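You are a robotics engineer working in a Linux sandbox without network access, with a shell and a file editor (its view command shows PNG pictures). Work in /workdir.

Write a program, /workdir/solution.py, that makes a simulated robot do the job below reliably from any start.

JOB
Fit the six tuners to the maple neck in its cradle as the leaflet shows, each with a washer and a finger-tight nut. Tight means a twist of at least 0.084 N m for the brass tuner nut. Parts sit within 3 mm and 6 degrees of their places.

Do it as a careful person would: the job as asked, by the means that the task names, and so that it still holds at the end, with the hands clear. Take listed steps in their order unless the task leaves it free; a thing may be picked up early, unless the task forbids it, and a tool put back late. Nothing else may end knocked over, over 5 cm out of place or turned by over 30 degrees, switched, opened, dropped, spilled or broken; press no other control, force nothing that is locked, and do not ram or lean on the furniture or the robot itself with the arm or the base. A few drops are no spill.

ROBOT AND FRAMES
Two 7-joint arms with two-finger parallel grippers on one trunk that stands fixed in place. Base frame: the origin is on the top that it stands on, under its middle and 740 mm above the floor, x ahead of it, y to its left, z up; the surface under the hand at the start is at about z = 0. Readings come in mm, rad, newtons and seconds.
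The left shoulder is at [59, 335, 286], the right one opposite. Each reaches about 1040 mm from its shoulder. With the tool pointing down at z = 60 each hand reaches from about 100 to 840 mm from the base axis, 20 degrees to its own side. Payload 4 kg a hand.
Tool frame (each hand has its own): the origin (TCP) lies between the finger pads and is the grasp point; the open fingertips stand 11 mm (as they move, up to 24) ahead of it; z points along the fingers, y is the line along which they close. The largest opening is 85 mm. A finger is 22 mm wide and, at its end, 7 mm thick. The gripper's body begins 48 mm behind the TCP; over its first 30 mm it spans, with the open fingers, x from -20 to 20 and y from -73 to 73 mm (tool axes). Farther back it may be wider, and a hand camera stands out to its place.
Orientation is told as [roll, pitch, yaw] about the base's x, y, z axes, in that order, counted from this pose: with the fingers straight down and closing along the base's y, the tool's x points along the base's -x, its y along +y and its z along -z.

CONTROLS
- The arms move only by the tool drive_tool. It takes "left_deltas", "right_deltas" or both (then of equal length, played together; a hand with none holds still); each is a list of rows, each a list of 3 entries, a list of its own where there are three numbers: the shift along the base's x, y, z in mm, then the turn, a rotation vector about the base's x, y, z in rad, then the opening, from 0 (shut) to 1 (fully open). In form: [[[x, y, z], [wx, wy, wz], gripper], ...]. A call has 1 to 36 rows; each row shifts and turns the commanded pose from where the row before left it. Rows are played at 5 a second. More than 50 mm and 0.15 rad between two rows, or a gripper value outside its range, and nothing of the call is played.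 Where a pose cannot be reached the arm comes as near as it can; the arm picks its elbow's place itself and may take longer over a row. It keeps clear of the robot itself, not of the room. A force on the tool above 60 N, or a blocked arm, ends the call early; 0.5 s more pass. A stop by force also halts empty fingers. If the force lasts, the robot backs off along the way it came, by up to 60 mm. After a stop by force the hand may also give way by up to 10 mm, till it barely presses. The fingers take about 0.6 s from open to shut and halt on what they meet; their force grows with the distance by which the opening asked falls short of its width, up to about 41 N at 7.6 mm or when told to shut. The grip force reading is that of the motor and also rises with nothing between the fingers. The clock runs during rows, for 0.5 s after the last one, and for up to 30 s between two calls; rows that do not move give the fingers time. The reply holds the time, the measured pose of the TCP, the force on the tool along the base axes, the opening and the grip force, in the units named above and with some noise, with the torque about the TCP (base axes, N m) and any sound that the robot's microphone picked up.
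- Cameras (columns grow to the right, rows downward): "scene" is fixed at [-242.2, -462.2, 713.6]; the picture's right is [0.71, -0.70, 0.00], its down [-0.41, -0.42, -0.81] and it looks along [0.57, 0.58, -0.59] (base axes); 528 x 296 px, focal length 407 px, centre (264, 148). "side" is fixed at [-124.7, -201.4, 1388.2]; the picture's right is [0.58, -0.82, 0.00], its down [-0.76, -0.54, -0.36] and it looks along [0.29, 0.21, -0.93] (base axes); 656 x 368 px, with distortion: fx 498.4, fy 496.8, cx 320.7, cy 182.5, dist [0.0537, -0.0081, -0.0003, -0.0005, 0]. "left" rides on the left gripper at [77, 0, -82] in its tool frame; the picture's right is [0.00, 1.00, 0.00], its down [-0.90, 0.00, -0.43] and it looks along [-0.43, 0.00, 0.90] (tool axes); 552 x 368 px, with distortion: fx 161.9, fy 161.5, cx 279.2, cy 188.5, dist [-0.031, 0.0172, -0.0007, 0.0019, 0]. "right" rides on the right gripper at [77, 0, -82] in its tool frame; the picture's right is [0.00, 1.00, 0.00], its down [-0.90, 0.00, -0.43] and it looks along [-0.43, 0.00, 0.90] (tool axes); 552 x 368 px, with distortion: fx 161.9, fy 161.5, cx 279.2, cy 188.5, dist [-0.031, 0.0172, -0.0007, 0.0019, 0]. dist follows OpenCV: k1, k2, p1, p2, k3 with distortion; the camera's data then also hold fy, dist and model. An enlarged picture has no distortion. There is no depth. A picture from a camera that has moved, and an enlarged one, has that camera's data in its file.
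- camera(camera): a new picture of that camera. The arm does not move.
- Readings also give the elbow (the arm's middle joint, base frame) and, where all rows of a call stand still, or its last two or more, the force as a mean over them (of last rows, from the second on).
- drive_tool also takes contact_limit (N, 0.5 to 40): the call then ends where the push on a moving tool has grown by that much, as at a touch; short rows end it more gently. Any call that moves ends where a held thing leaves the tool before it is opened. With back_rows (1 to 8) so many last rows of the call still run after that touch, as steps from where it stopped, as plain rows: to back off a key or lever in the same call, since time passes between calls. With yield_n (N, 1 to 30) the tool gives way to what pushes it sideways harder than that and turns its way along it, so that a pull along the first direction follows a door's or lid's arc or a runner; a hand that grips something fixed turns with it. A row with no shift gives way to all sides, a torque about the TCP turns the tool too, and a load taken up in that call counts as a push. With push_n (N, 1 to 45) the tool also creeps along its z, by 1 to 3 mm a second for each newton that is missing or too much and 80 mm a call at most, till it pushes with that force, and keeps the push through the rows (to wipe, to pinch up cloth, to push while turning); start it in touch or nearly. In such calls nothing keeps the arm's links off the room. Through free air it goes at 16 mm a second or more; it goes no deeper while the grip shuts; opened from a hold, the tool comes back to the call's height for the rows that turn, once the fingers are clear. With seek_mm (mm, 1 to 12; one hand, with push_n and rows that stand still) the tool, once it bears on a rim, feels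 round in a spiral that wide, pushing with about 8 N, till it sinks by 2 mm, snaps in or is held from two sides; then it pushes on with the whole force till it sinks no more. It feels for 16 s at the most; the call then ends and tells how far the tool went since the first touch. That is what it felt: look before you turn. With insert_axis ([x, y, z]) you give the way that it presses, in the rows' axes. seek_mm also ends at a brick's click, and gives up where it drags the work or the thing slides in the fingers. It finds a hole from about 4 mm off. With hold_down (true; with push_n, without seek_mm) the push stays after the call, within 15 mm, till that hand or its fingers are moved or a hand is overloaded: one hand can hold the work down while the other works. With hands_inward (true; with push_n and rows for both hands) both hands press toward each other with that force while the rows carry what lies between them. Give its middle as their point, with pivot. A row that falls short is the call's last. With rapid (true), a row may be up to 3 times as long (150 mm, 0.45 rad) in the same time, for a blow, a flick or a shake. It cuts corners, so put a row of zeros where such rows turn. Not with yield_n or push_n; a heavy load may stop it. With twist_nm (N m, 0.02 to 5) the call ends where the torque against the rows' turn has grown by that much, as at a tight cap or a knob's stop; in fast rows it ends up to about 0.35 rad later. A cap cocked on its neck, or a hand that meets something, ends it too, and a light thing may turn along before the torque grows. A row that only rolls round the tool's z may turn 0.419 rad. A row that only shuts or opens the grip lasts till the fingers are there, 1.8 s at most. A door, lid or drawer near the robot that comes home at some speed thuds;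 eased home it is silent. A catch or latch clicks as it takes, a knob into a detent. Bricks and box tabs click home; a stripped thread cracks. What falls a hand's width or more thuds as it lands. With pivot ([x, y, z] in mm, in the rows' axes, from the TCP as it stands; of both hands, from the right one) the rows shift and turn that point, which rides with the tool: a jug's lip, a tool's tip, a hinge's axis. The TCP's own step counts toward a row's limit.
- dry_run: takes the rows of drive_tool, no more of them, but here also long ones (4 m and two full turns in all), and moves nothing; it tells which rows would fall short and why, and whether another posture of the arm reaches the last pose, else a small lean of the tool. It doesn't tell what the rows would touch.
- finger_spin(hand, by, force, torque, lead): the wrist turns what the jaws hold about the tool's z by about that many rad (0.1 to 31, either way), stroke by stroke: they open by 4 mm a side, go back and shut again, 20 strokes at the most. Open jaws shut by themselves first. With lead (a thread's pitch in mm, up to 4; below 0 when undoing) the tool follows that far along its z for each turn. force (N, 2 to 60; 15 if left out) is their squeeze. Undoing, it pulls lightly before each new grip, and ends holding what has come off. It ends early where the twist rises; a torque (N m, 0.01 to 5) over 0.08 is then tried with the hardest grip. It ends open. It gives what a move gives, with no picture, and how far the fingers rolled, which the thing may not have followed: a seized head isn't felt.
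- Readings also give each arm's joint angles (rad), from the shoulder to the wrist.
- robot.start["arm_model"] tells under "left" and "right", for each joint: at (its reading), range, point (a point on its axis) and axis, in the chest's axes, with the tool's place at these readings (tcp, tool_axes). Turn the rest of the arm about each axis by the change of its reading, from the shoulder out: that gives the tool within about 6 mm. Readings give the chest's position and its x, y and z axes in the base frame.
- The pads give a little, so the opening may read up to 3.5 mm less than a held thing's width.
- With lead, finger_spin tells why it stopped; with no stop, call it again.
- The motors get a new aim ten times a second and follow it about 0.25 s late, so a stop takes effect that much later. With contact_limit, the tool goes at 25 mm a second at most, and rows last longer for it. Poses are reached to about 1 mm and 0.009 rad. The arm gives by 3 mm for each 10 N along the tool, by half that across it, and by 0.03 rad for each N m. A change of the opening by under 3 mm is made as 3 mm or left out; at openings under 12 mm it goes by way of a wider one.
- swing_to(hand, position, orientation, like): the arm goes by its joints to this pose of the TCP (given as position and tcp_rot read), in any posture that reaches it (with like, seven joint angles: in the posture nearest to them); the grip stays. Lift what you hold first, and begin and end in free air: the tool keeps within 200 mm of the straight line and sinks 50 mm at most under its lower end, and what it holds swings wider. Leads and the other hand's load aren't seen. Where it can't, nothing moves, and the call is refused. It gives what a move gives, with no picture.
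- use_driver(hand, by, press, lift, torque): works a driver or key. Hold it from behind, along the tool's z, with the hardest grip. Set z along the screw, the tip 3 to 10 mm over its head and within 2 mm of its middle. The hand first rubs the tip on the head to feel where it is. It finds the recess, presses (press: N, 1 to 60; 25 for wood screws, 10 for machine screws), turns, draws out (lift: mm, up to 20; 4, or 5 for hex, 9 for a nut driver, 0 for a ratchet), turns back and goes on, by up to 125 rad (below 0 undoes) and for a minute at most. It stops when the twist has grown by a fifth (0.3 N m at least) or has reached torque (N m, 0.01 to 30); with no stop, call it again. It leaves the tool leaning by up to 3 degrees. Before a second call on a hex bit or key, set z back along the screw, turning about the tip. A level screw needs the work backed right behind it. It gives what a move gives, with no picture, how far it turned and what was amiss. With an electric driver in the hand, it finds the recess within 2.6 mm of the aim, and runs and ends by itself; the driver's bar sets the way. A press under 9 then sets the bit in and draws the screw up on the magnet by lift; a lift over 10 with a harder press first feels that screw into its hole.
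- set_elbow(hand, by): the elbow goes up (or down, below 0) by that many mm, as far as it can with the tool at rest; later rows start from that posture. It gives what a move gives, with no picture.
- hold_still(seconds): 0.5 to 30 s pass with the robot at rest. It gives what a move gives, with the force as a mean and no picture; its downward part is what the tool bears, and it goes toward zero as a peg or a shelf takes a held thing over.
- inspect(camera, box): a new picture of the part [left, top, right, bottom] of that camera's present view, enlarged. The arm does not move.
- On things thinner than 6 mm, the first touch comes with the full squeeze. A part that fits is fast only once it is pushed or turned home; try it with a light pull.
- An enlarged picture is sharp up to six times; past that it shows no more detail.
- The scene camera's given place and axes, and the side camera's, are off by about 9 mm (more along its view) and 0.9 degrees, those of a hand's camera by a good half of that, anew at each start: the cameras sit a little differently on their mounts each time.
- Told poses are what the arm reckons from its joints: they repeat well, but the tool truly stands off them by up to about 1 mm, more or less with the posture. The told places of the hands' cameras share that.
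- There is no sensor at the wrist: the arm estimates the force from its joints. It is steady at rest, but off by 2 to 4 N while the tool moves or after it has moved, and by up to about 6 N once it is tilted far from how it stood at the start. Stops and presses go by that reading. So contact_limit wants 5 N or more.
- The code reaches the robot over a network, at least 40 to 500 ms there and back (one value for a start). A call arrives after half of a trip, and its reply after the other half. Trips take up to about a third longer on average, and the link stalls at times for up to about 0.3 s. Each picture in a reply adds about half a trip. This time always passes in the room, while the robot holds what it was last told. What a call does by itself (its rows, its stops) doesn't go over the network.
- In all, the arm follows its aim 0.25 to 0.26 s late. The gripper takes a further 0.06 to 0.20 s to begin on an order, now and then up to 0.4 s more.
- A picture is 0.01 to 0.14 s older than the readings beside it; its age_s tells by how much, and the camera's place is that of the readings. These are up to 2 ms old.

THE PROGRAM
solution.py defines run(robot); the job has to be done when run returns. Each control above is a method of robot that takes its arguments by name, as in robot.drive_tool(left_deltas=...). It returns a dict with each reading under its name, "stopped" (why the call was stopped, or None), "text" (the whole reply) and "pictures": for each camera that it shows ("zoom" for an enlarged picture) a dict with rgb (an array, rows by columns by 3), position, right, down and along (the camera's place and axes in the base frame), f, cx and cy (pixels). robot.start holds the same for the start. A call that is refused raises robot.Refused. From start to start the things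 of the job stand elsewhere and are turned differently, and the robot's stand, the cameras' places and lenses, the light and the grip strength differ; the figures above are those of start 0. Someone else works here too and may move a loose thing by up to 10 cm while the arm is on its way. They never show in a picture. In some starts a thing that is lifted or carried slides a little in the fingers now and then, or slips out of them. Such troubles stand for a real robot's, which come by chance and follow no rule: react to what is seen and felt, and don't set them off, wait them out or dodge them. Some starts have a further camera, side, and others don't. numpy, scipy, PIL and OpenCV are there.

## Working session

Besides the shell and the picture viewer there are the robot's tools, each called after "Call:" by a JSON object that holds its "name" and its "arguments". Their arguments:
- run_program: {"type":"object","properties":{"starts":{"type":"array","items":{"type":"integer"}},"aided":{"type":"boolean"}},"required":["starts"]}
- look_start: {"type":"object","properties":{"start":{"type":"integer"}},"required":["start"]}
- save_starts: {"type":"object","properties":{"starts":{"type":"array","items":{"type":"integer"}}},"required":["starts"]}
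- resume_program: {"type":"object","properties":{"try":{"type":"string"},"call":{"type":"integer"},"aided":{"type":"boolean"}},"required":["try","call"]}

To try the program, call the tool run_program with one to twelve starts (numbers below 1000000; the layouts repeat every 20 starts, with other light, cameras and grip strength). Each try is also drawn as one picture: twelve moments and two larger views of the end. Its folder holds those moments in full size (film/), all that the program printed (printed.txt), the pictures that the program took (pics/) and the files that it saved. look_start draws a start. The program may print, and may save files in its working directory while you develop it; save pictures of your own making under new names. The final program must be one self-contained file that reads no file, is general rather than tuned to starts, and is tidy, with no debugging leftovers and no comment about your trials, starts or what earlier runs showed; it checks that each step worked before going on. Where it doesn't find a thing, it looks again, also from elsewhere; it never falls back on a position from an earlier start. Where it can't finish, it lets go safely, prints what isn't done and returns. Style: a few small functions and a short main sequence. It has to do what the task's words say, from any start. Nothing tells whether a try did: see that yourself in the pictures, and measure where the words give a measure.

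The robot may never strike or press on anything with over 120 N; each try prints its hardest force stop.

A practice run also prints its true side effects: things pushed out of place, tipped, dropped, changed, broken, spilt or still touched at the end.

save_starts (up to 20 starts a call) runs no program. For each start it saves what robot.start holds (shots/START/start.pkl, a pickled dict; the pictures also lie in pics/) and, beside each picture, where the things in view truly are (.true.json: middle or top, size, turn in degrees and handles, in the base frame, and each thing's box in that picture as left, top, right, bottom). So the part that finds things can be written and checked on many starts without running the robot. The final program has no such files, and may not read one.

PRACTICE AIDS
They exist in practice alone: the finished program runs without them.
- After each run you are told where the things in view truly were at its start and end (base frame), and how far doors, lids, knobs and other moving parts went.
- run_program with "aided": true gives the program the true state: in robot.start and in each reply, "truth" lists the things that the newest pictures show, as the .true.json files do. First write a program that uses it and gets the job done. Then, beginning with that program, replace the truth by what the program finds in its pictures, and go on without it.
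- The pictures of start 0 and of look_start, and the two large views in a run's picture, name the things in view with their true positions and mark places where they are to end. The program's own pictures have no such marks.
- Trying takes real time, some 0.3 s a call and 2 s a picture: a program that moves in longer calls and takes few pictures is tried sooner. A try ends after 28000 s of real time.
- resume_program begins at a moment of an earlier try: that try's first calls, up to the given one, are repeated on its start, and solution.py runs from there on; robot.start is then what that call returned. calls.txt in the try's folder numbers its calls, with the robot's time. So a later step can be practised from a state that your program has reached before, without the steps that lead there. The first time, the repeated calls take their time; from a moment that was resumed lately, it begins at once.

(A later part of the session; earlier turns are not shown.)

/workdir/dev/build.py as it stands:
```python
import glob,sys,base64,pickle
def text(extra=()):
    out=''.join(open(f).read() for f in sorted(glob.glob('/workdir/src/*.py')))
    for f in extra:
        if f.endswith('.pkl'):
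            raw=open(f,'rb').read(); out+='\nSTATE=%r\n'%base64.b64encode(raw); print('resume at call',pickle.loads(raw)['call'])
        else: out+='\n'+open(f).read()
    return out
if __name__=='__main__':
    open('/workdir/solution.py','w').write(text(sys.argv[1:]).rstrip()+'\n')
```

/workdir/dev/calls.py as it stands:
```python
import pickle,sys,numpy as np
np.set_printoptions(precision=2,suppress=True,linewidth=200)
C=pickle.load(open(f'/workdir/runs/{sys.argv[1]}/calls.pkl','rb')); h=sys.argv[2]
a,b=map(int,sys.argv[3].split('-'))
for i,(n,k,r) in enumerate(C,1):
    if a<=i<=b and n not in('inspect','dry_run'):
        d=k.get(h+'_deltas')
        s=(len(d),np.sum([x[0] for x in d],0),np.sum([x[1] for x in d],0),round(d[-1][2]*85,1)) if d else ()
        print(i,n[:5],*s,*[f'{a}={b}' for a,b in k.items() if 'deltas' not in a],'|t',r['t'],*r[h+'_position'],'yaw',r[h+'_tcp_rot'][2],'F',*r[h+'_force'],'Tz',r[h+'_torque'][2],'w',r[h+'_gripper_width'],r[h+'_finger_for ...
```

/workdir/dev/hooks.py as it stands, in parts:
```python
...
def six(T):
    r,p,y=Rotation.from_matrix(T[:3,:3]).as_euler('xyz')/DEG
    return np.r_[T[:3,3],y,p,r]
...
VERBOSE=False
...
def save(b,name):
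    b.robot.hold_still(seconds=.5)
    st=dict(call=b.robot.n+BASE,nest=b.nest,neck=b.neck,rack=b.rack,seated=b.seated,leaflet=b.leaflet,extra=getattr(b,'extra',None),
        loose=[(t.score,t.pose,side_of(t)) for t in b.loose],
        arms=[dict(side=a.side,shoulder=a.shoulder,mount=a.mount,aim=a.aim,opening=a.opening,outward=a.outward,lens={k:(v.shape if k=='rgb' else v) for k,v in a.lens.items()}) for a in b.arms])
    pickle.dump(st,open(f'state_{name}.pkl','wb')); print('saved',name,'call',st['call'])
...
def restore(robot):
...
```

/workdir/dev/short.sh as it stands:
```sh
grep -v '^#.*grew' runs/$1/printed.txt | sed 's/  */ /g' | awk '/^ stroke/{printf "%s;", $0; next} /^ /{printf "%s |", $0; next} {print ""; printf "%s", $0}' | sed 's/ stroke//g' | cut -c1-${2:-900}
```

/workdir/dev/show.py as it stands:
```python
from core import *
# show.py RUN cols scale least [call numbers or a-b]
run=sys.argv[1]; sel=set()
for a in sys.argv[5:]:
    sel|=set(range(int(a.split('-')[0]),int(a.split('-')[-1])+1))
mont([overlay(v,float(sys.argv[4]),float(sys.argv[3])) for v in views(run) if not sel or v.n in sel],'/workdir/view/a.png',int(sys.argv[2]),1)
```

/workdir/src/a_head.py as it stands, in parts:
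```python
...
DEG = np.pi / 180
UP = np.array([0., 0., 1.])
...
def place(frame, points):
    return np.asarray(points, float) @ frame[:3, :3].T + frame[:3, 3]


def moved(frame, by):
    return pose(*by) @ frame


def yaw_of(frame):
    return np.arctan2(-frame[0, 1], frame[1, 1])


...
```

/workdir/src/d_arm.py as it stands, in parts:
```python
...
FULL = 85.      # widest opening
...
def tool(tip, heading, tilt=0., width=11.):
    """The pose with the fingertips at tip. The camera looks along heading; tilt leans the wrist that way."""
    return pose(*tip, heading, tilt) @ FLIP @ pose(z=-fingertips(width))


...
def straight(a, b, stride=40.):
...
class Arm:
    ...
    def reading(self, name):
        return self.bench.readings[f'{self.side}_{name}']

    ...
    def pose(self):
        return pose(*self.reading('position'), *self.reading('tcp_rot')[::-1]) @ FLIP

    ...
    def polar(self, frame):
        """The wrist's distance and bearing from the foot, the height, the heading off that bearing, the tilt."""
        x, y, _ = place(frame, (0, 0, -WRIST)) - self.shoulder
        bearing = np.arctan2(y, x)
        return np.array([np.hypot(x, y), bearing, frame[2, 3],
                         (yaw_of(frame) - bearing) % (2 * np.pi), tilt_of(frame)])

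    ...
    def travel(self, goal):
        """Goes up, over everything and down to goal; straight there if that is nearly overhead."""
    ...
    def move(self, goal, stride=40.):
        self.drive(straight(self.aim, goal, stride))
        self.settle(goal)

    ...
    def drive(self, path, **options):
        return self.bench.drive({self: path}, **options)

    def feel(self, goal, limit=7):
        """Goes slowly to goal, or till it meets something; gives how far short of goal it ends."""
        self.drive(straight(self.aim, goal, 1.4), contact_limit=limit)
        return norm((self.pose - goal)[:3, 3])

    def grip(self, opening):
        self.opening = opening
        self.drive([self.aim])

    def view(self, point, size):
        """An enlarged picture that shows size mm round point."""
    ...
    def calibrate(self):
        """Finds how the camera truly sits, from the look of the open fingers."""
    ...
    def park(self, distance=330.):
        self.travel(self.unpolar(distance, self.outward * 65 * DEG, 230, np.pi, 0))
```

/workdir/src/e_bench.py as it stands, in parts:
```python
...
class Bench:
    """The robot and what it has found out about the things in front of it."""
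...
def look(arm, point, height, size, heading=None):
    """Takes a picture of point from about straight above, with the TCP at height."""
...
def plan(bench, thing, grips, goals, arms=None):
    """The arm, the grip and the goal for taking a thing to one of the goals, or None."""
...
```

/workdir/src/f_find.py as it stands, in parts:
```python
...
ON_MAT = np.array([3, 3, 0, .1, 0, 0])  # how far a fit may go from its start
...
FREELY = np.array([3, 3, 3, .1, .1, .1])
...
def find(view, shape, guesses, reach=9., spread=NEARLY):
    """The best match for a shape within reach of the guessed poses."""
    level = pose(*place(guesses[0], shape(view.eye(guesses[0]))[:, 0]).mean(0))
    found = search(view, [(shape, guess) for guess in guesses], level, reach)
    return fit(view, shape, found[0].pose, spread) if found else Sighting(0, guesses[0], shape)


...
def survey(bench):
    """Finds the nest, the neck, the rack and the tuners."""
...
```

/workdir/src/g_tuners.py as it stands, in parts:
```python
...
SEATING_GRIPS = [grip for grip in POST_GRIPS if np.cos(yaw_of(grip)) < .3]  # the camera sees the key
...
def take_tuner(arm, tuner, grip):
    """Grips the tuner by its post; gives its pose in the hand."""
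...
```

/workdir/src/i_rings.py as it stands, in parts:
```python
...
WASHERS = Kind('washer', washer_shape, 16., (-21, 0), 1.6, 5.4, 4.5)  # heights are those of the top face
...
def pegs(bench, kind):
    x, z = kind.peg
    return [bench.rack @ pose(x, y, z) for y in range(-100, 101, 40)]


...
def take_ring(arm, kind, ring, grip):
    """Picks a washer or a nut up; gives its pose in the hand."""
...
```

Call:
{"name": "resume_program", "arguments": {"try": "022_start2", "call": 261, "aided": true}}

```text
start 2: the program ran to its end; ended at 1379 s after 463 calls; force stops 0; side effects: none; picture: runs/023_start2/film.png
truly, at the start (base frame, mm): fretted maple neck middle [371.0, 273.0, 15.0], turned -91.0 degrees; bass side tuner middle [125.0, 690.0, 22.0], turned -101.0 degrees; tuner washer middle [249.0, 440.0, 21.0], turned -93.0 degrees; bass side tuner middle [282.0, 821.0, 22.0], turned -79.0 degrees; tuner washer middle [247.0, 400.0, 21.0], turned -93.0 degrees; bass side tuner middle [272.0, 513.0, 22.0], turned 125.0 degrees; tuner washer middle [245.0, 360.0, 21.0], turned -93.0 degrees; treble side tuner middle [-38.0, 663.0, 22.0], turned -58.0 degrees; tuner washer middle [242.0, 320.0, 21.0], turned -93.0 degrees; treble side tuner middle [242.0, 673.0, 22.0], turned 22.0 degrees; tuner washer middle [240.0, 280.0, 21.0], turned -93.0 degrees; treble side tuner middle [167.0, 822.0, 22.0], turned 161.0 degrees; tuner washer middle [238.0, 240.0, 21.0], turned -93.0 degrees; brass tuner nut middle [291.0, 438.0, 23.0], turned -93.0 degrees; brass tuner nut middle [289.0, 398.0, 23.0], turned -93.0 degrees; brass tuner nut middle [287.0, 358.0, 23.0], turned -93.0 degrees
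truly, at the end (base frame, mm): fretted maple neck middle [157.0, 317.0, 40.0], turned -90.0 degrees; bass side tuner middle [196.0, 585.0, 36.0], turned -93.0 degrees; tuner washer middle [208.0, 562.0, 1.0], turned -130.0 degrees; bass side tuner middle [196.0, 501.0, 36.0], turned -92.0 degrees; tuner washer middle [135.0, 589.0, 40.0], turned -88.0 degrees; bass side tuner middle [196.0, 543.0, 36.0], turned -93.0 degrees; tuner washer middle [179.0, 547.0, 40.0], turned -99.0 degrees; treble side tuner middle [117.0, 544.0, 36.0], turned -92.0 degrees; tuner washer middle [135.0, 547.0, 40.0], turned -107.0 degrees; treble side tuner middle [117.0, 586.0, 36.0], turned -92.0 degrees; tuner washer middle [178.0, 505.0, 40.0], turned -82.0 degrees; treble side tuner middle [117.0, 502.0, 36.0], turned -92.0 degrees; tuner washer middle [135.0, 504.0, 40.0], turned -57.0 degrees; brass tuner nut middle [179.0, 589.0, 42.0], turned 138.0 degrees; brass tuner nut middle [135.0, 589.0, 44.0], turned -134.0 degrees; brass tuner nut middle [179.0, 547.0, 44.0], turned -143.0 degrees
0.8
     stroke 12.9 17.3 -0.19 -0.9
     stroke 12.9 19.2 -0.29 -1.2
     stroke 12.9 17.2 -0.13 -1.3
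     stroke 12.9 16.7 -0.1 -0.9
     stroke 14.7 20.5 -0.1 -0.7
   neck 0.58 [ 0.61 -0.42 -0.42]
   nut on post 0.60 [-0.53  0.12  1.3  30.26]
     stroke 14.7 20.8 -0.15 -0.7
   neck 0.58 [ 1.01  0.13 -0.34]
   nut on post 0.60 [-0.1   0.16  0.52 29.71]
     stroke 13.1 34.0 0.02 -1.4
     stroke 14.5 33.6 0.03 -1.5
   neck 0.61 [ 0.02  0.11 -0.29]
   nut on post 0.62 [0.06 0.07 0.25 6.12]
t 1102.2 647
nut (-22, 42) left [180.  -4.] [134.06 588.07  53.86   0.  ]
   pick 0.78 [-1.15 -0.17  0.    0.89]
   width 13.1 [-0.19 -0.33 -0.86]
   in hand 0.76 [-0.5   0.3   0.09]
   neck 0.65 [ 0.64 -0.08 -0.69]
   short 0.9
   neck 0.62 [ 0.41 -0.05 -0.7 ]
   nut on post 0.68 [ 0.08 -0.03  8.11 59.13]
  tighten left [ 0. -0.] 240
   neck 0.47 [ 0.92 -0.49  0.07]
   nut on post 0.71 [-0.09 -0.01  8.25  0.35]
     stroke 12.9 16.8 -0.1 -1.0
     stroke 12.9 17.1 -0.2 -1.5
     stroke 12.9 17.9 -0.18 -0.4
     stroke 12.9 17.2 -0.19 -0.1
     stroke 12.9 17.2 -0.31 -0.6
     stroke 12.9 18.2 -0.09 -0.9
     stroke 12.9 17.4 -0.18 -0.5
     stroke 12.9 17.5 -0.22 -1.3
     stroke 12.9 17.7 -0.09 -1.0
     stroke 14.7 20.6 -0.26 -0.2
   neck 0.47 [ 0.73 -0.5  -0.26]
   nut on post 0.56 [-0.4  -0.    1.16 33.88]
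     stroke 13.6 33.8 0.11 -0.7
     stroke 14.7 33.7 0.01 -0.6
   neck 0.37 [ 0.67 -0.11 -0.46]
   nut on post 0.60 [-0.01 -0.04  0.19 16.35]
t 1233.9 744
nut (22, 42) left [180.  -0.] [178.06 588.09  53.92   0.  ]
   pick 0.72 [-1.01 -0.35  0.    0.6 ]
   width 13.1 [-0.4   0.3   0.69]
   in hand 0.78 [-0.1  -0.29  0.12]
   neck 0.59 [ 0.06 -0.11 -0.57]
   short 0.8
   neck 0.52 [ 0.23 -0.04 -0.8 ]
   nut on post 0.73 [ 0.49 -0.16  8.23 -0.09]
  tighten left [ 0. -0.] 240
   neck 0.63 [ 0.86 -0.58 -0.64]
   nut on post 0.78 [-0.02 -0.08  8.16 -0.73]
     stroke 12.9 20.6 -0.14 -1.1
     stroke 12.9 20.3 -0.23 -1.2
     stroke 12.9 17.3 -0.38 -0.9
     stroke 12.9 20.2 -0.25 -2.0
     stroke 12.9 17.7 -0.16 -1.3
     stroke 12.9 17.1 -0.35 -1.4
     stroke 12.9 17.1 -0.19 -1.7
     stroke 12.9 20.0 -0.29 -1.9
     stroke 12.9 20.0 -0.29 -0.7
     stroke 12.9 17.1 -0.12 -1.0
     stroke 14.0 19.5 -0.17 -0.6
   neck 0.66 [ 0.86 -0.39 -0.59]
   nut on post 0.68 [-0.31  0.12 -0.6   6.24]
     stroke 13.1 34.7 0.05 -0.0
     stroke 14.7 34.1 -0.02 -0.0
   neck 0.54 [ 0.62 -0.5  -1.15]
   nut on post 0.68 [  0.06   0.52  -0.44 -11.77]
t 1374.4 851
real 786 calls 463
```

```bash
cd /workdir && python3 dev/calls.py 022_start2 left 84-104 | cut -c1-200; cd dev; python3 show.py 022_start2 3 1 .2 70-103
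```

```text
84 drive 1 [ 0.  0. 25.] [0. 0. 0.] 24.0 |t 430.7 139.8 588.7 91.7 yaw -3.136 F 1.1 -0.7 0.6 Tz -0.1 w 23.9 0.0 
85 drive 1 [-0.38 -0.59 -1.68] [ 0.    0.   -0.01] 24.0 |t 431.7 139.3 587.6 90.4 yaw 3.138 F 0.8 -0.9 1.0 Tz -0.13 w 23.9 0.0 
88 drive 10 [ 110.44 -146.24   21.98] [ 0.04 -0.07  0.99] 27.0 |t 435.0 249.8 440.8 112.5 yaw -2.15 F -0.3 0.0 0.4 Tz -0.05 w 26.9 0.0 
89 drive 2 [  0.     0.   -49.05] [0. 0. 0.] 27.0 |t 436.1 250.0 441.6 63.3 yaw -2.15 F -0.6 -1.0 2.0 Tz 0.01 w 26.9 0.0 
91 drive 1 [ -0.55  -0.82 -10.  ] [-0. -0.  0.] 27.0 |t 437.3 249.1 440.2 53.1 yaw -2.152 F -0.7 -1.1 3.0 Tz 0.03 w 26.9 0.1 
92 drive 9 [  0.   0. -12.] [0. 0. 0.] 27.0 contact_limit=7 |t 439.8 249.5 440.5 41.5 yaw -2.152 F 0.0 -0.3 3.0 Tz -0.19 w 26.9 0.1 
93 drive 1 [0. 0. 0.] [0. 0. 0.] 0.0 |t 440.9 249.6 440.5 41.5 yaw -2.152 F 0.2 -0.3 3.0 Tz -0.17 w 15.2 33.6 
94 drive 8 [-70.   148.32  71.05] [0.   0.   0.05] 0.0 |t 443.2 178.7 589.4 112.7 yaw -2.1 F 0.2 -1.0 1.4 Tz -0.14 w 15.2 34.2 
95 drive 1 [  0.     0.   -18.08] [0. 0. 0.] 0.0 |t 444.1 178.7 588.4 94.0 yaw -2.1 F -0.1 -1.5 2.2 Tz -0.17 w 15.2 33.6 
97 drive 1 [  0.64   0.96 -10.47] [ 0. -0. -0.] 0.0 |t 445.3 179.9 589.1 84.0 yaw -2.1 F -0.6 -0.5 2.8 Tz -0.22 w 15.2 33.8 
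98 drive 14 [  0.    0.  -18.7] [0. 0. 0.] 0.0 contact_limit=7 |t 448.8 179.9 589.5 65.3 yaw -2.1 F -0.1 -0.5 0.3 Tz -0.26 w 15.2 33.6 
99 drive 1 [0. 0. 0.] [0. 0. 0.] 24.0 |t 449.9 179.9 589.5 65.3 yaw -2.1 F -0.3 -0.7 0.6 Tz -0.28 w 23.9 0.1 
100 drive 1 [ 0.  0. 25.] [0. 0. 0.] 24.0 |t 450.7 179.0 590.1 90.9 yaw -2.1 F -0.6 -1.7 -0.1 Tz -0.21 w 23.9 0.1 
101 drive 1 [ 0.96  0.23 -1.15] [-0.  0.  0.] 24.0 |t 451.6 180.9 589.8 89.8 yaw -2.101 F 0.2 -1.3 0.9 Tz -0.12 w 23.9 0.1 
103 hold_ seconds=0.5 |t 453.2 180.8 589.8 89.9 yaw -2.101 F 0.1 -1.2 1.1 Tz -0.14 w 23.9 0.0 
```

View /workdir/view/a.png

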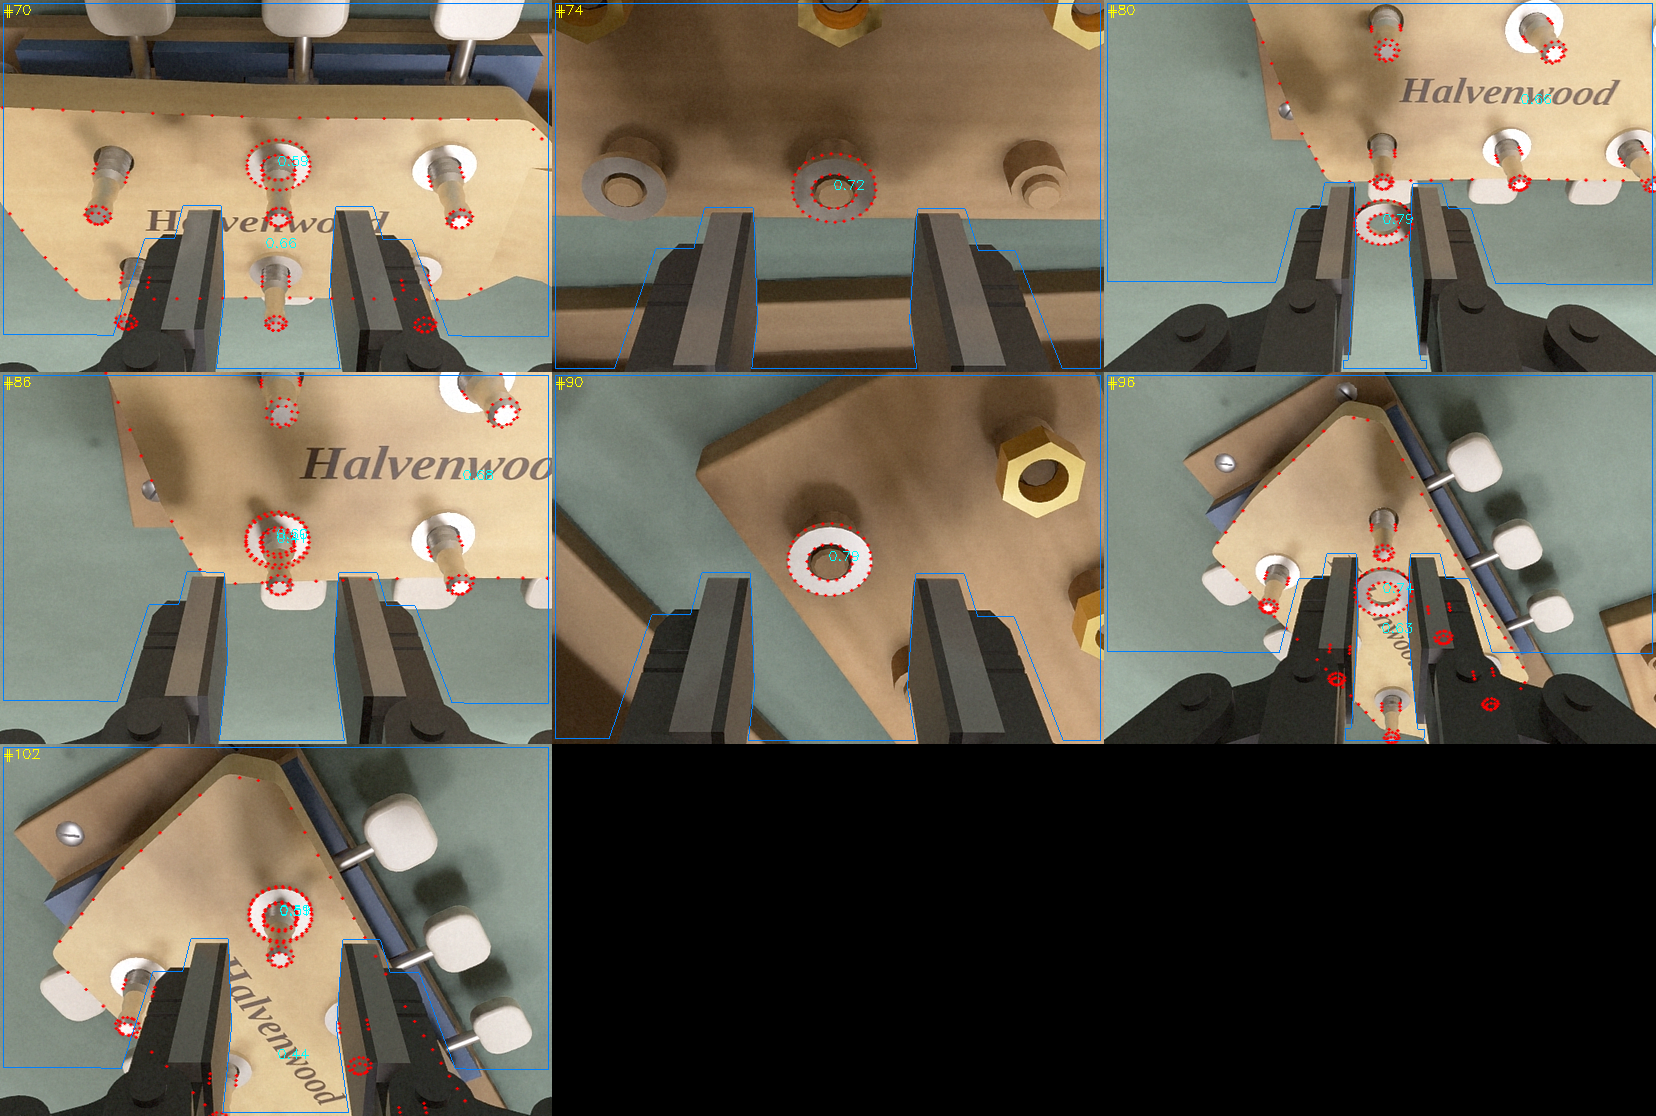

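```bash
cd /workdir && python3 - <<'E'
import pickle
C=pickle.load(open('runs/023_start2/calls.pkl','rb'))
last=None
for i,(n,k,r) in enumerate(C,1):
    t=r.get('truth')
    if n=='inspect' and t:
        w=[x['centre'] for x in t if x['name']=='tuner washer' and (x['centre'][1]>555 and x['centre'][0]>160 or x['centre'][2]<30)]
        if w!=last: print(i,r.get('t'),w)
        last=w
    if 'ound' in r['text'] or 'thud' in r['text'] or 'crack' in r['text']: print(i,r['text'][-150:])
E
cd dev; python3 show.py 023_start2 4 .8 .9 1-30
```

```text
7 None []
122 None [[169.0, 572.0, 40.0]]
129 None [[169.0, 571.0, 40.0]]
229 None []
235 None [[169.0, 571.0, 40.0]]
240 None [[170.0, 571.0, 40.0]]
294 None [[169.0, 571.0, 40.0]]
298 None []
304 None [[169.0, 571.0, 40.0]]
309 None [[170.0, 570.0, 40.0]]
343 None [[169.0, 570.0, 40.0]]
355 None []
362 None [[169.0, 570.0, 40.0]]
405 None []
415 None [[169.0, 570.0, 40.0]]
451 None []
460 None [[208.0, 562.0, 1.0]]
```

View /workdir/view/a.png

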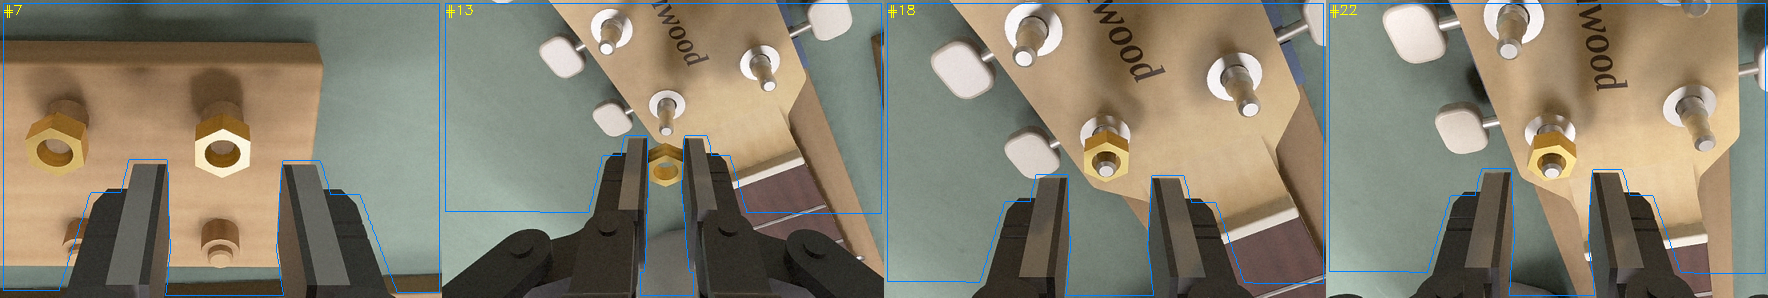

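```bash
cd /workdir && sh dev/short.sh 023_start2 1500 | sed 's/neck[^|]*|//g' | cut -c1-1000 | head -8; ls runs/023_start2/pics | tail -2
```

```text
nut (-22, -42) left [180. -8.] [134.09 504.07 53.89 60. ]
UNWIND [-0.302, 0.363, -0.798, 2.267, 0.284, 0.77, -0.634] [-1.396, 0.469, 0.0, 1.497, 0.003, 1.175, -0.005] 0.4986828777379104 | pick 0.77 [-1.54 0.41 0. 0.2 ] | width 13.1 [0.65 0.1 0.07] | in hand 0.68 [ 0.14 -0.06 0.12] |  short 0.9 |  nut on post 0.77 [ 0.23 0.39 8.02 59.37] | tighten left [-105. -12.] 60 |  nut on post 0.72 [ 0.22 0.28 7.9 -0.55] | 12.9 17.4 -0.18 0.8; 12.9 18.0 -0.17 0.2; 12.9 17.3 -0.03 0.2; 12.9 18.0 0.04 0.1; 12.9 19.8 -0.23 0.1; 12.9 16.9 -0.15 0.1; 12.9 17.7 -0.14 0.1; 12.9 17.5 -0.24 -0.4; 12.9 20.2 -0.06 -0.2; 12.9 17.3 -0.11 -0.4; 12.9 18.2 -0.19 -0.3; 12.9 17.4 -0.29 -0.8; 12.9 19.8 -0.09 -0.5; 12.9 16.9 -0.28 -0.4; 12.9 16.8 -0.12 -0.9; 12.9 17.4 0.0 -0.8; 12.9 17.0 -0.03 -1.1; 12.9 17.4 -0.05 -0.8; 12.9 17.4 -0.22 -0.2; 12.9 18.1 -0.16 0.1; 12.9 17.6 -0.16 0.0; 12.9 17.3 -0.24 -0.3; 12.9 17.4 -0.27 -0.3; 12.9 17.2 -0.14 -0.4; 12.9 17.5 -0.14 -0.6; 12.9 17.3 0.06 -0.5; 12.9 17.9 -0.2 -0.8; 12.9 17.3 -0.09 -0.8; 12.9 18.8 -0.29 -1.0; 12.9 17.4 -0.21 -1.
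t 649.1 296
nut (22, -42) left [180. -4.] [178.09 504.09 53.94 45. ] pick 0.75 [-1.05 0.85 0. 0.81] | width 13.1 [-0.33 0.4 0.26] | in hand 0.73 [-0.45 -0.38 0.12] |  short 0.5 |  nut on post 0.77 [ 0.19 0.24 8.06 43.57] | tighten left [-120. -8.] 60 |  nut on post 0.68 [ 0.4 0.26 7.81 -15.31] | 12.9 18.1 -0.2 -0.2; 12.9 17.8 0.02 -0.2; 12.9 17.7 -0.13 -0.1; 12.9 17.7 -0.13 -0.4; 12.9 19.7 -0.19 -0.4; 12.9 17.9 -0.28 -0.6; 12.9 20.4 -0.39 -0.8; 12.9 17.9 -0.31 -0.7; 12.9 16.8 -0.1 -0.7; 12.9 17.4 -0.19 -1.1; 12.9 18.2 -0.11 -1.1; 12.9 17.3 -0.16 -1.2; 12.9 18.0 -0.15 -1.5; 12.9 17.8 -0.27 -1.3; 12.9 17.3 -0.27 -1.6; 12.9 17.4 -0.18 -0.6; 12.9 17.3 -0.1 -0.1; 12.9 17.9 -0.04 -0.5; 12.9 20.2 -0.33 -0.8; 12.9 17.2 -0.13 -0.5; 12.9 17.2 -0.18 -0.9; 12.9 17.6 -0.05 -0.7; 12.9 17.4 -0.19 -0.8; 12.9 17.8 -0.17 -1.0; 12.9 17.5 -0.07 -1.2; 12.9 19.2 -0.18 -1.0; 12.9 17.2 -0.18 -0.7; 12.9 18.4 -0.19 -0.4; 12.9 17.1 -0.03 -0.6; 12.9 17.1 -0.18 -0.7; 13.1 17.6 -0.12 -0.9; 12.9 17.6 -0.22 -0.7; 12.9 17.3 -0.11
t 831.4 439
nut (-22, 0) left [180. -4.] [134.07 546.07 53.87 0. ] pick 0.75 [-1.17 0.17 0. 0.29] | width 12.9 [ 0.04 -0.18 -0.07] | in hand 0.80 [-0.39 0.1 0.1 ] |  short 0.8 |  nut on post 0.73 [ 0.46 -0.2 8.25 59.05] | tighten left [-60. -4.] 120 |  nut on post 0.79 [ 0.23 0.11 8.22 -1.29] | 12.9 17.0 -0.1 0.1; 12.9 17.6 -0.12 -0.2; 12.9 17.1 -0.14 -0.5; 12.9 17.3 -0.18 -0.1; 12.9 19.6 -0.07 -0.4; 12.9 18.1 -0.27 -0.4; 12.9 17.8 -0.26 -0.3; 12.9 19.9 -0.09 -0.4; 13.1 18.1 -0.32 -0.4; 12.9 20.2 -0.15 -0.5; 12.9 17.6 -0.19 -0.4; 12.9 17.1 -0.21 -0.5; 12.9 17.6 -0.17 -0.2; 12.9 17.7 -0.28 -0.4; 12.9 17.3 -0.24 -0.2; 12.9 19.5 -0.34 -0.5; 12.9 17.5 -0.26 -0.4; 13.1 17.2 -0.24 -0.2; 14.7 20.0 -0.03 0.2;  nut on post 0.60 [-0.13 0.59 1.1 35.15] | 13.1 33.7 0.07 0.1; 14.7 33.5 0.04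 0.1;  nut on post 0.73 [ 0.34 0.6 1.2 15.72] |
t 963.8 545
787_zoom.json
787_zoom.png
```

View /workdir/runs/023_start2/film.png

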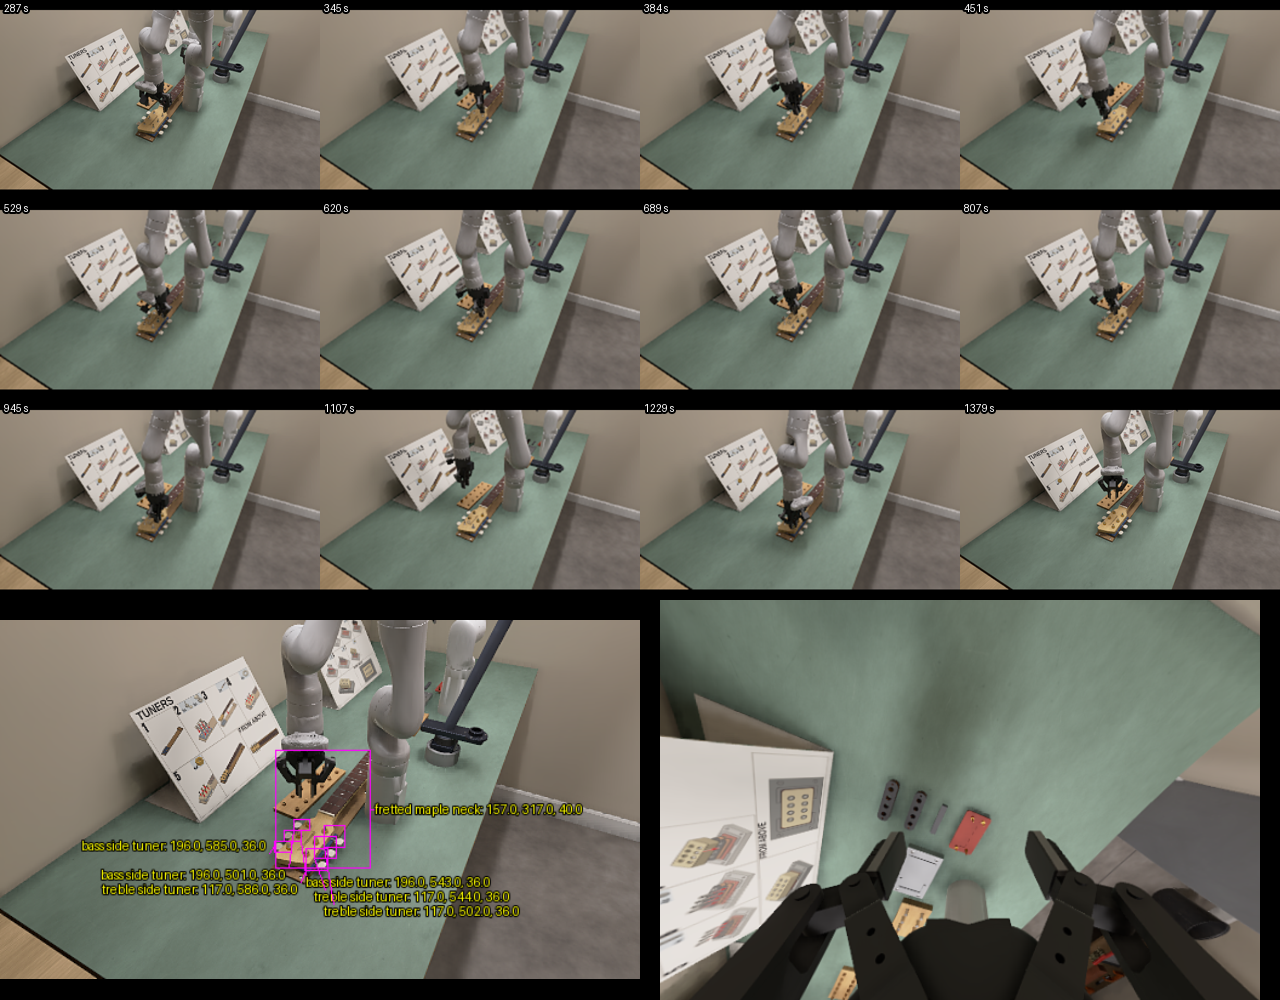

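```bash
cd /workdir && cat > dev/e6.py <<'E'
def main(robot):
    global VERBOSE
    b=restore(robot); arm=b.left
    for a in b.arms: a.park()
    kind=WASHERS; ring=pegs(b,kind)[5]; grip=tool((0,0,-4.5),np.pi,-4*DEG,16)
    held=take_ring(arm,kind,ring,grip)
    spot=pose(300,640,1.6)
    arm.travel(moved(spot@inv(held),UP*4)); arm.grip(24); arm.move(moved(arm.aim,UP*22))
    save(b,'flat')
    for push,opening in((0,13),(0,0),(5,13),(5,0),(12,13),(12,0)):
        g=tool((0,0,-1.6),np.pi,0,16)
        arm.opening=24; arm.travel(moved(spot@g,UP*22))
        s=find(arm.view(spot[:3,3],70),kind.shape,[spot],12,ON_MAT); spot=pose(*s.pose[:2,3],1.6)
        arm.move(moved(spot@g,UP*5)); short=arm.feel(moved(spot@g,UP*-4),5)
        z0=arm.pose[2,3]-24
        if push:
            arm.drive([arm.aim]*3,push_n=push); z1=arm.pose[2,3]-24; arm.opening=opening; arm.drive([arm.aim]*4,push_n=push)
        else:
            arm.drive([moved(arm.aim,UP*-1.5)]); z1=arm.pose[2,3]-24; arm.grip(opening)
        w=arm.width,arm.reading('finger_force'),arm.reading('force')[2],round(arm.pose[2,3]-24,1)
        arm.aim=arm.pose
        r=arm.drive(straight(arm.aim,moved(arm.aim,UP*20),5))
        s2=find(arm.view(place(spot,(0,0,15)),70),kind.shape,[arm.pose@inv(g)],6,FREELY)
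        print(push,opening,'see %.2f z %.1f %.1f'%(s.score,z0,z1),w,'lifted',arm.width,r,'%.2f'%s2.score,six(inv(arm.pose@inv(g))@s2.pose))
        if arm.width>14.5:
            arm.move(moved(spot@g,UP*2)); 
        arm.grip(24); arm.move(moved(arm.aim,UP*20))
E
python3 dev/build.py dev/hooks.py runs/013_start2/state_neck.pkl dev/e6.py
```

```text
resume at call 158
```

Call:
{"name": "resume_program", "arguments": {"try": "013_start2", "call": 158, "aided": true}}

```text
start 2: the program ran to its end; ended at 391 s after 78 calls; force stops 0; side effects: none; picture: runs/024_start2/film.png
truly, at the start (base frame, mm): fretted maple neck middle [371.0, 273.0, 15.0], turned -91.0 degrees; bass side tuner middle [125.0, 690.0, 22.0], turned -101.0 degrees; tuner washer middle [249.0, 440.0, 21.0], turned -93.0 degrees; bass side tuner middle [282.0, 821.0, 22.0], turned -79.0 degrees; tuner washer middle [247.0, 400.0, 21.0], turned -93.0 degrees; bass side tuner middle [272.0, 513.0, 22.0], turned 125.0 degrees; tuner washer middle [245.0, 360.0, 21.0], turned -93.0 degrees; treble side tuner middle [-38.0, 663.0, 22.0], turned -58.0 degrees; tuner washer middle [242.0, 320.0, 21.0], turned -93.0 degrees; treble side tuner middle [242.0, 673.0, 22.0], turned 22.0 degrees; tuner washer middle [240.0, 280.0, 21.0], turned -93.0 degrees; treble side tuner middle [167.0, 822.0, 22.0], turned 161.0 degrees; tuner washer middle [238.0, 240.0, 21.0], turned -93.0 degrees; brass tuner nut middle [291.0, 438.0, 23.0], turned -93.0 degrees; brass tuner nut middle [289.0, 398.0, 23.0], turned -93.0 degrees; brass tuner nut middle [287.0, 358.0, 23.0], turned -93.0 degrees
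truly, at the end (base frame, mm): fretted maple neck middle [157.0, 318.0, 40.0], turned -90.0 degrees; bass side tuner middle [196.0, 585.0, 36.0], turned -89.0 degrees; tuner washer middle [299.0, 641.0, 1.0], turned -90.0 degrees; bass side tuner middle [196.0, 501.0, 36.0], turned -90.0 degrees; tuner washer middle [247.0, 400.0, 21.0], turned -93.0 degrees; bass side tuner middle [196.0, 543.0, 36.0], turned -90.0 degrees; tuner washer middle [245.0, 360.0, 21.0], turned -93.0 degrees; treble side tuner middle [117.0, 543.0, 36.0], turned -91.0 degrees; tuner washer middle [242.0, 320.0, 21.0], turned -93.0 degrees; treble side tuner middle [117.0, 585.0, 36.0], turned -91.0 degrees; tuner washer middle [240.0, 280.0, 21.0], turned -93.0 degrees; treble side tuner middle [117.0, 501.0, 36.0], turned -90.0 degrees; tuner washer middle [238.0, 240.0, 21.0], turned -93.0 degrees; brass tuner nut middle [291.0, 437.0, 23.0], turned -93.0 degrees; brass tuner nut middle [284.0, 318.0, 23.0], turned -93.0 degrees; brass tuner nut middle [282.0, 278.0, 23.0], turned -93.0 degrees
   pick 0.74 [-0.28 -0.57  0.   -0.52]
   width 16.1 [-0.55 -0.03  0.13]
saved flat call 173
0 13 see 0.75 z 0.2 0.2 (12.9, 0.6, 10.0, np.float64(1.8)) lifted 12.9 None 0.12 [-3.18 -1.46  0.48 -0.32 -2.44  1.48]
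#34 drive_tool {'left_deltas': 5} t 344.0 ('l', [298.9, 639.8, 34.6], [0.004, 0.001, -3.141], 'F', [0.0, -1.6, 0.9], 'T', [0.21, 0.06, -0.13], 'w', 0.0, 27.2) ['stopped in row 4 (left hand): the held thing left the tool']
0 0 see 0.76 z 0.0 0.0 (0.0, 24.2, 9.1, np.float64(1.6)) lifted 0.0 stopped in row 4 (left hand): the held thing left the tool; the commanded pose is now the measured one 0.18 [ 5.47 -0.11 -0.08 -0.06 -0.28 -1.32]
5 13 see 0.75 z 0.2 0.1 (10.8, 0.5, 4.1, np.float64(2.0)) lifted 13.6 None 0.09 [-2.67 -1.06  0.18 -0.32 -0.48  0.7 ]
#55 drive_tool {'left_deltas': 5} t 367.3 ('l', [299.6, 640.4, 34.9], [-0.002, 0.002, 3.142], 'F', [0.1, -0.9, 0.4], 'T', [0.17, -0.02, -0.26], 'w', 0.0, 27.0) ['stopped in row 3 (left hand): the held thing left the tool']
5 0 see 0.74 z 0.2 0.2 (0.0, 23.9, 4.8, np.float64(1.6)) lifted 0.0 stopped in row 3 (left hand): the held thing left the tool; the commanded pose is now the measured one 0.11 [ 4.96  1.79  0.67 -0.02 -1.3   1.53]
#65 drive_tool {'left_deltas': 5} t 377.7 ('l', [298.2, 640.4, 27.8], [0.0, 0.0, 3.142], 'F', [1.2, -0.6, -0.1], 'T', [0.1, 0.19, -0.1], 'w', 12.9, 0.1) ['stopped in row 3 (left hand): the held thing left the tool']
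12 13 see 0.78 z 0.0 -0.1 (10.8, 2.7, 11.4, np.float64(1.7)) lifted 12.9 stopped in row 3 (left hand): the held thing left the tool; the commanded pose is now the measured one 0.79 [ 1.74 -0.01 -2.03  0.43 -0.99 -0.2 ]
#75 drive_tool {'left_deltas': 5} t 388.6 ('l', [297.6, 640.3, 35.2], [-0.005, 0.004, 3.142], 'F', [-0.4, -0.3, 0.1], 'T', [0.14, -0.2, -0.07], 'w', 0.0, 27.1) ['stopped in row 4 (left hand): the held thing left the tool']
12 0 see 0.74 z 0.1 0.1 (0.0, 23.6, 11.8, np.float64(1.6)) lifted 0.0 stopped in row 4 (left hand): the held thing left the tool; the commanded pose is now the measured one 0.21 [ 5.28 -0.25 -1.11 -0.58  2.42  0.36]
real 36 calls 78
```

```bash
cd /workdir && paste <(sed -n '236,266p' runs/022_start2/calls.txt) <(sed -n '236,266p' runs/023_start2/calls.txt) | cut -c1-150; python3 dev/calls.py 023_start2 left 1-6 | cut -c1-220; ls runs/023_start2/pics | head -3
```

```text
236 422.6 s drive_tool	236 422.4 s drive_tool
237 423.5 s drive_tool	237 423.2 s drive_tool
238 423.7 s inspect	238 423.4 s inspect
239 424.7 s drive_tool	239 424.4 s drive_tool
240 428.2 s drive_tool	240 427.9 s drive_tool
241 429.8 s drive_tool	241 429.0 s drive_tool
242 430.7 s drive_tool	242 429.9 s drive_tool
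243 431.7 s drive_tool	243 430.8 s drive_tool
244 431.9 s inspect	244 431.0 s inspect
245 432.3 s dry_run	245 431.4 s dry_run
246 435.0 s drive_tool	246 434.1 s drive_tool
247 436.1 s drive_tool	247 435.2 s drive_tool
248 436.3 s inspect	248 435.4 s inspect
249 437.3 s drive_tool	249 436.4 s drive_tool
250 439.8 s drive_tool	250 438.9 s drive_tool
251 440.9 s drive_tool	251 440.1 s drive_tool
252 443.2 s drive_tool	252 442.6 s drive_tool
253 444.1 s drive_tool	253 443.4 s drive_tool
254 444.2 s inspect	254 443.6 s inspect
255 445.3 s drive_tool	255 444.7 s drive_tool
256 448.8 s drive_tool	256 446.6 s drive_tool
257 449.9 s drive_tool	257 447.7 s drive_tool
258 450.7 s drive_tool	258 448.6 s drive_tool
259 451.6 s drive_tool	259 449.4 s drive_tool
260 451.8 s inspect	260 449.6 s inspect
261 453.2 s hold_still	261 451.0 s hold_still
262 453.5 s dry_run	262 451.3 s dry_run
263 457.2 s drive_tool	263 455.0 s drive_tool
264 458.3 s drive_tool	264 462.5 s drive_tool
265 458.5 s inspect	265 463.8 s swing_to
266 459.4 s drive_tool	266 471.4 s drive_tool
2 drive 15 [ 102.33 -352.51   22.25] [-0.02  0.05 -1.1 ] 24.0 |t 455.0 282.6 237.2 127.9 yaw 3.075 F -0.4 -0.6 0.4 Tz -0.16 w 23.9 0.0 
3 drive 33 [-139.15  565.61  102.1 ] [ 0.08 -0.1   1.46] 24.0 |t 462.5 143.8 803.0 230.4 yaw -1.742 F -0.4 -1.9 1.6 Tz -0.08 w 23.9 0.2 
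4 swing hand=left position=[np.float64(143.4511252801266), np.float64(802.8077214458599), np.float64(230.0)] orientation=[0, 0, np.float64(-1.7453292519943295)] like=[np.float64(-1.3962634015954636), 0.46, 0, 1.5, 0, 1.2
5 drive 34 [ 138.84 -564.99 -118.  ] [-0.08  0.1  -1.45] 24.0 |t 471.4 282.2 237.6 111.8 yaw 3.084 F 0.1 0.2 1.1 Tz -0.09 w 23.9 0.0 
6 drive 2 [  0.     0.   -45.74] [-0.  0.  0.] 24.0 |t 472.5 281.9 237.9 65.9 yaw 3.086 F -0.3 -0.7 1.3 Tz -0.1 w 23.9 0.1 
310_zoom.json
310_zoom.png
317_zoom.json
```

```bash
cd /workdir && cat > dev/e7.py <<'E'
def main(robot):
    b=Bench(robot); arm=b.left
    for a in b.arms[::-1]: a.park(); a.calibrate()
    survey(b)
    rng=np.random.default_rng(int(b.nest[0,3]))
    spots=[]
    for t in list(b.loose):
        ch=plan(b,t.pose,SEATING_GRIPS,[moved(t.pose,UP*70)],[arm])
        if not ch or arm.polar(t.pose@ch[1])[0]<270: continue
        try:
            held=take_tuner(arm,t,ch[1])
            arm.move(moved(arm.aim,UP*rng.uniform(45,75)))
            a=rng.uniform(0,6.28); v=rng.uniform(3,14)
            arm.opening=40
            step=pose(v*np.cos(a),v*np.sin(a),6)
            p=arm.aim; path=[]
            ax=Rotation.from_rotvec(rng.normal(size=3)*[1,1,0]*.06).as_matrix()
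            for i in range(5):
                p=step@p; p[:3,:3]=ax@p[:3,:3]; path.append(p)
            rows=arm.rows(path)
            for r in rows[:2]: r[2]=0
            b.readings=robot.drive_tool(left_deltas=rows); arm.aim=arm.pose
            arm.opening=26
            arm.move(tool(moved(arm.aim,UP*20)[:3,3],yaw_of(arm.aim)))
            spots.append(t.pose[:3,3])
        except (Trouble,robot.Refused) as e: print(e); arm.aim=arm.pose
    save(b,'dropped')
    arm.opening=FULL
    for s in spots:
        look(arm,s+UP*7,200,240)
    r=robot.camera(camera='scene')
E
python3 dev/build.py dev/hooks.py dev/e7.py
```

```text
(no output)
```

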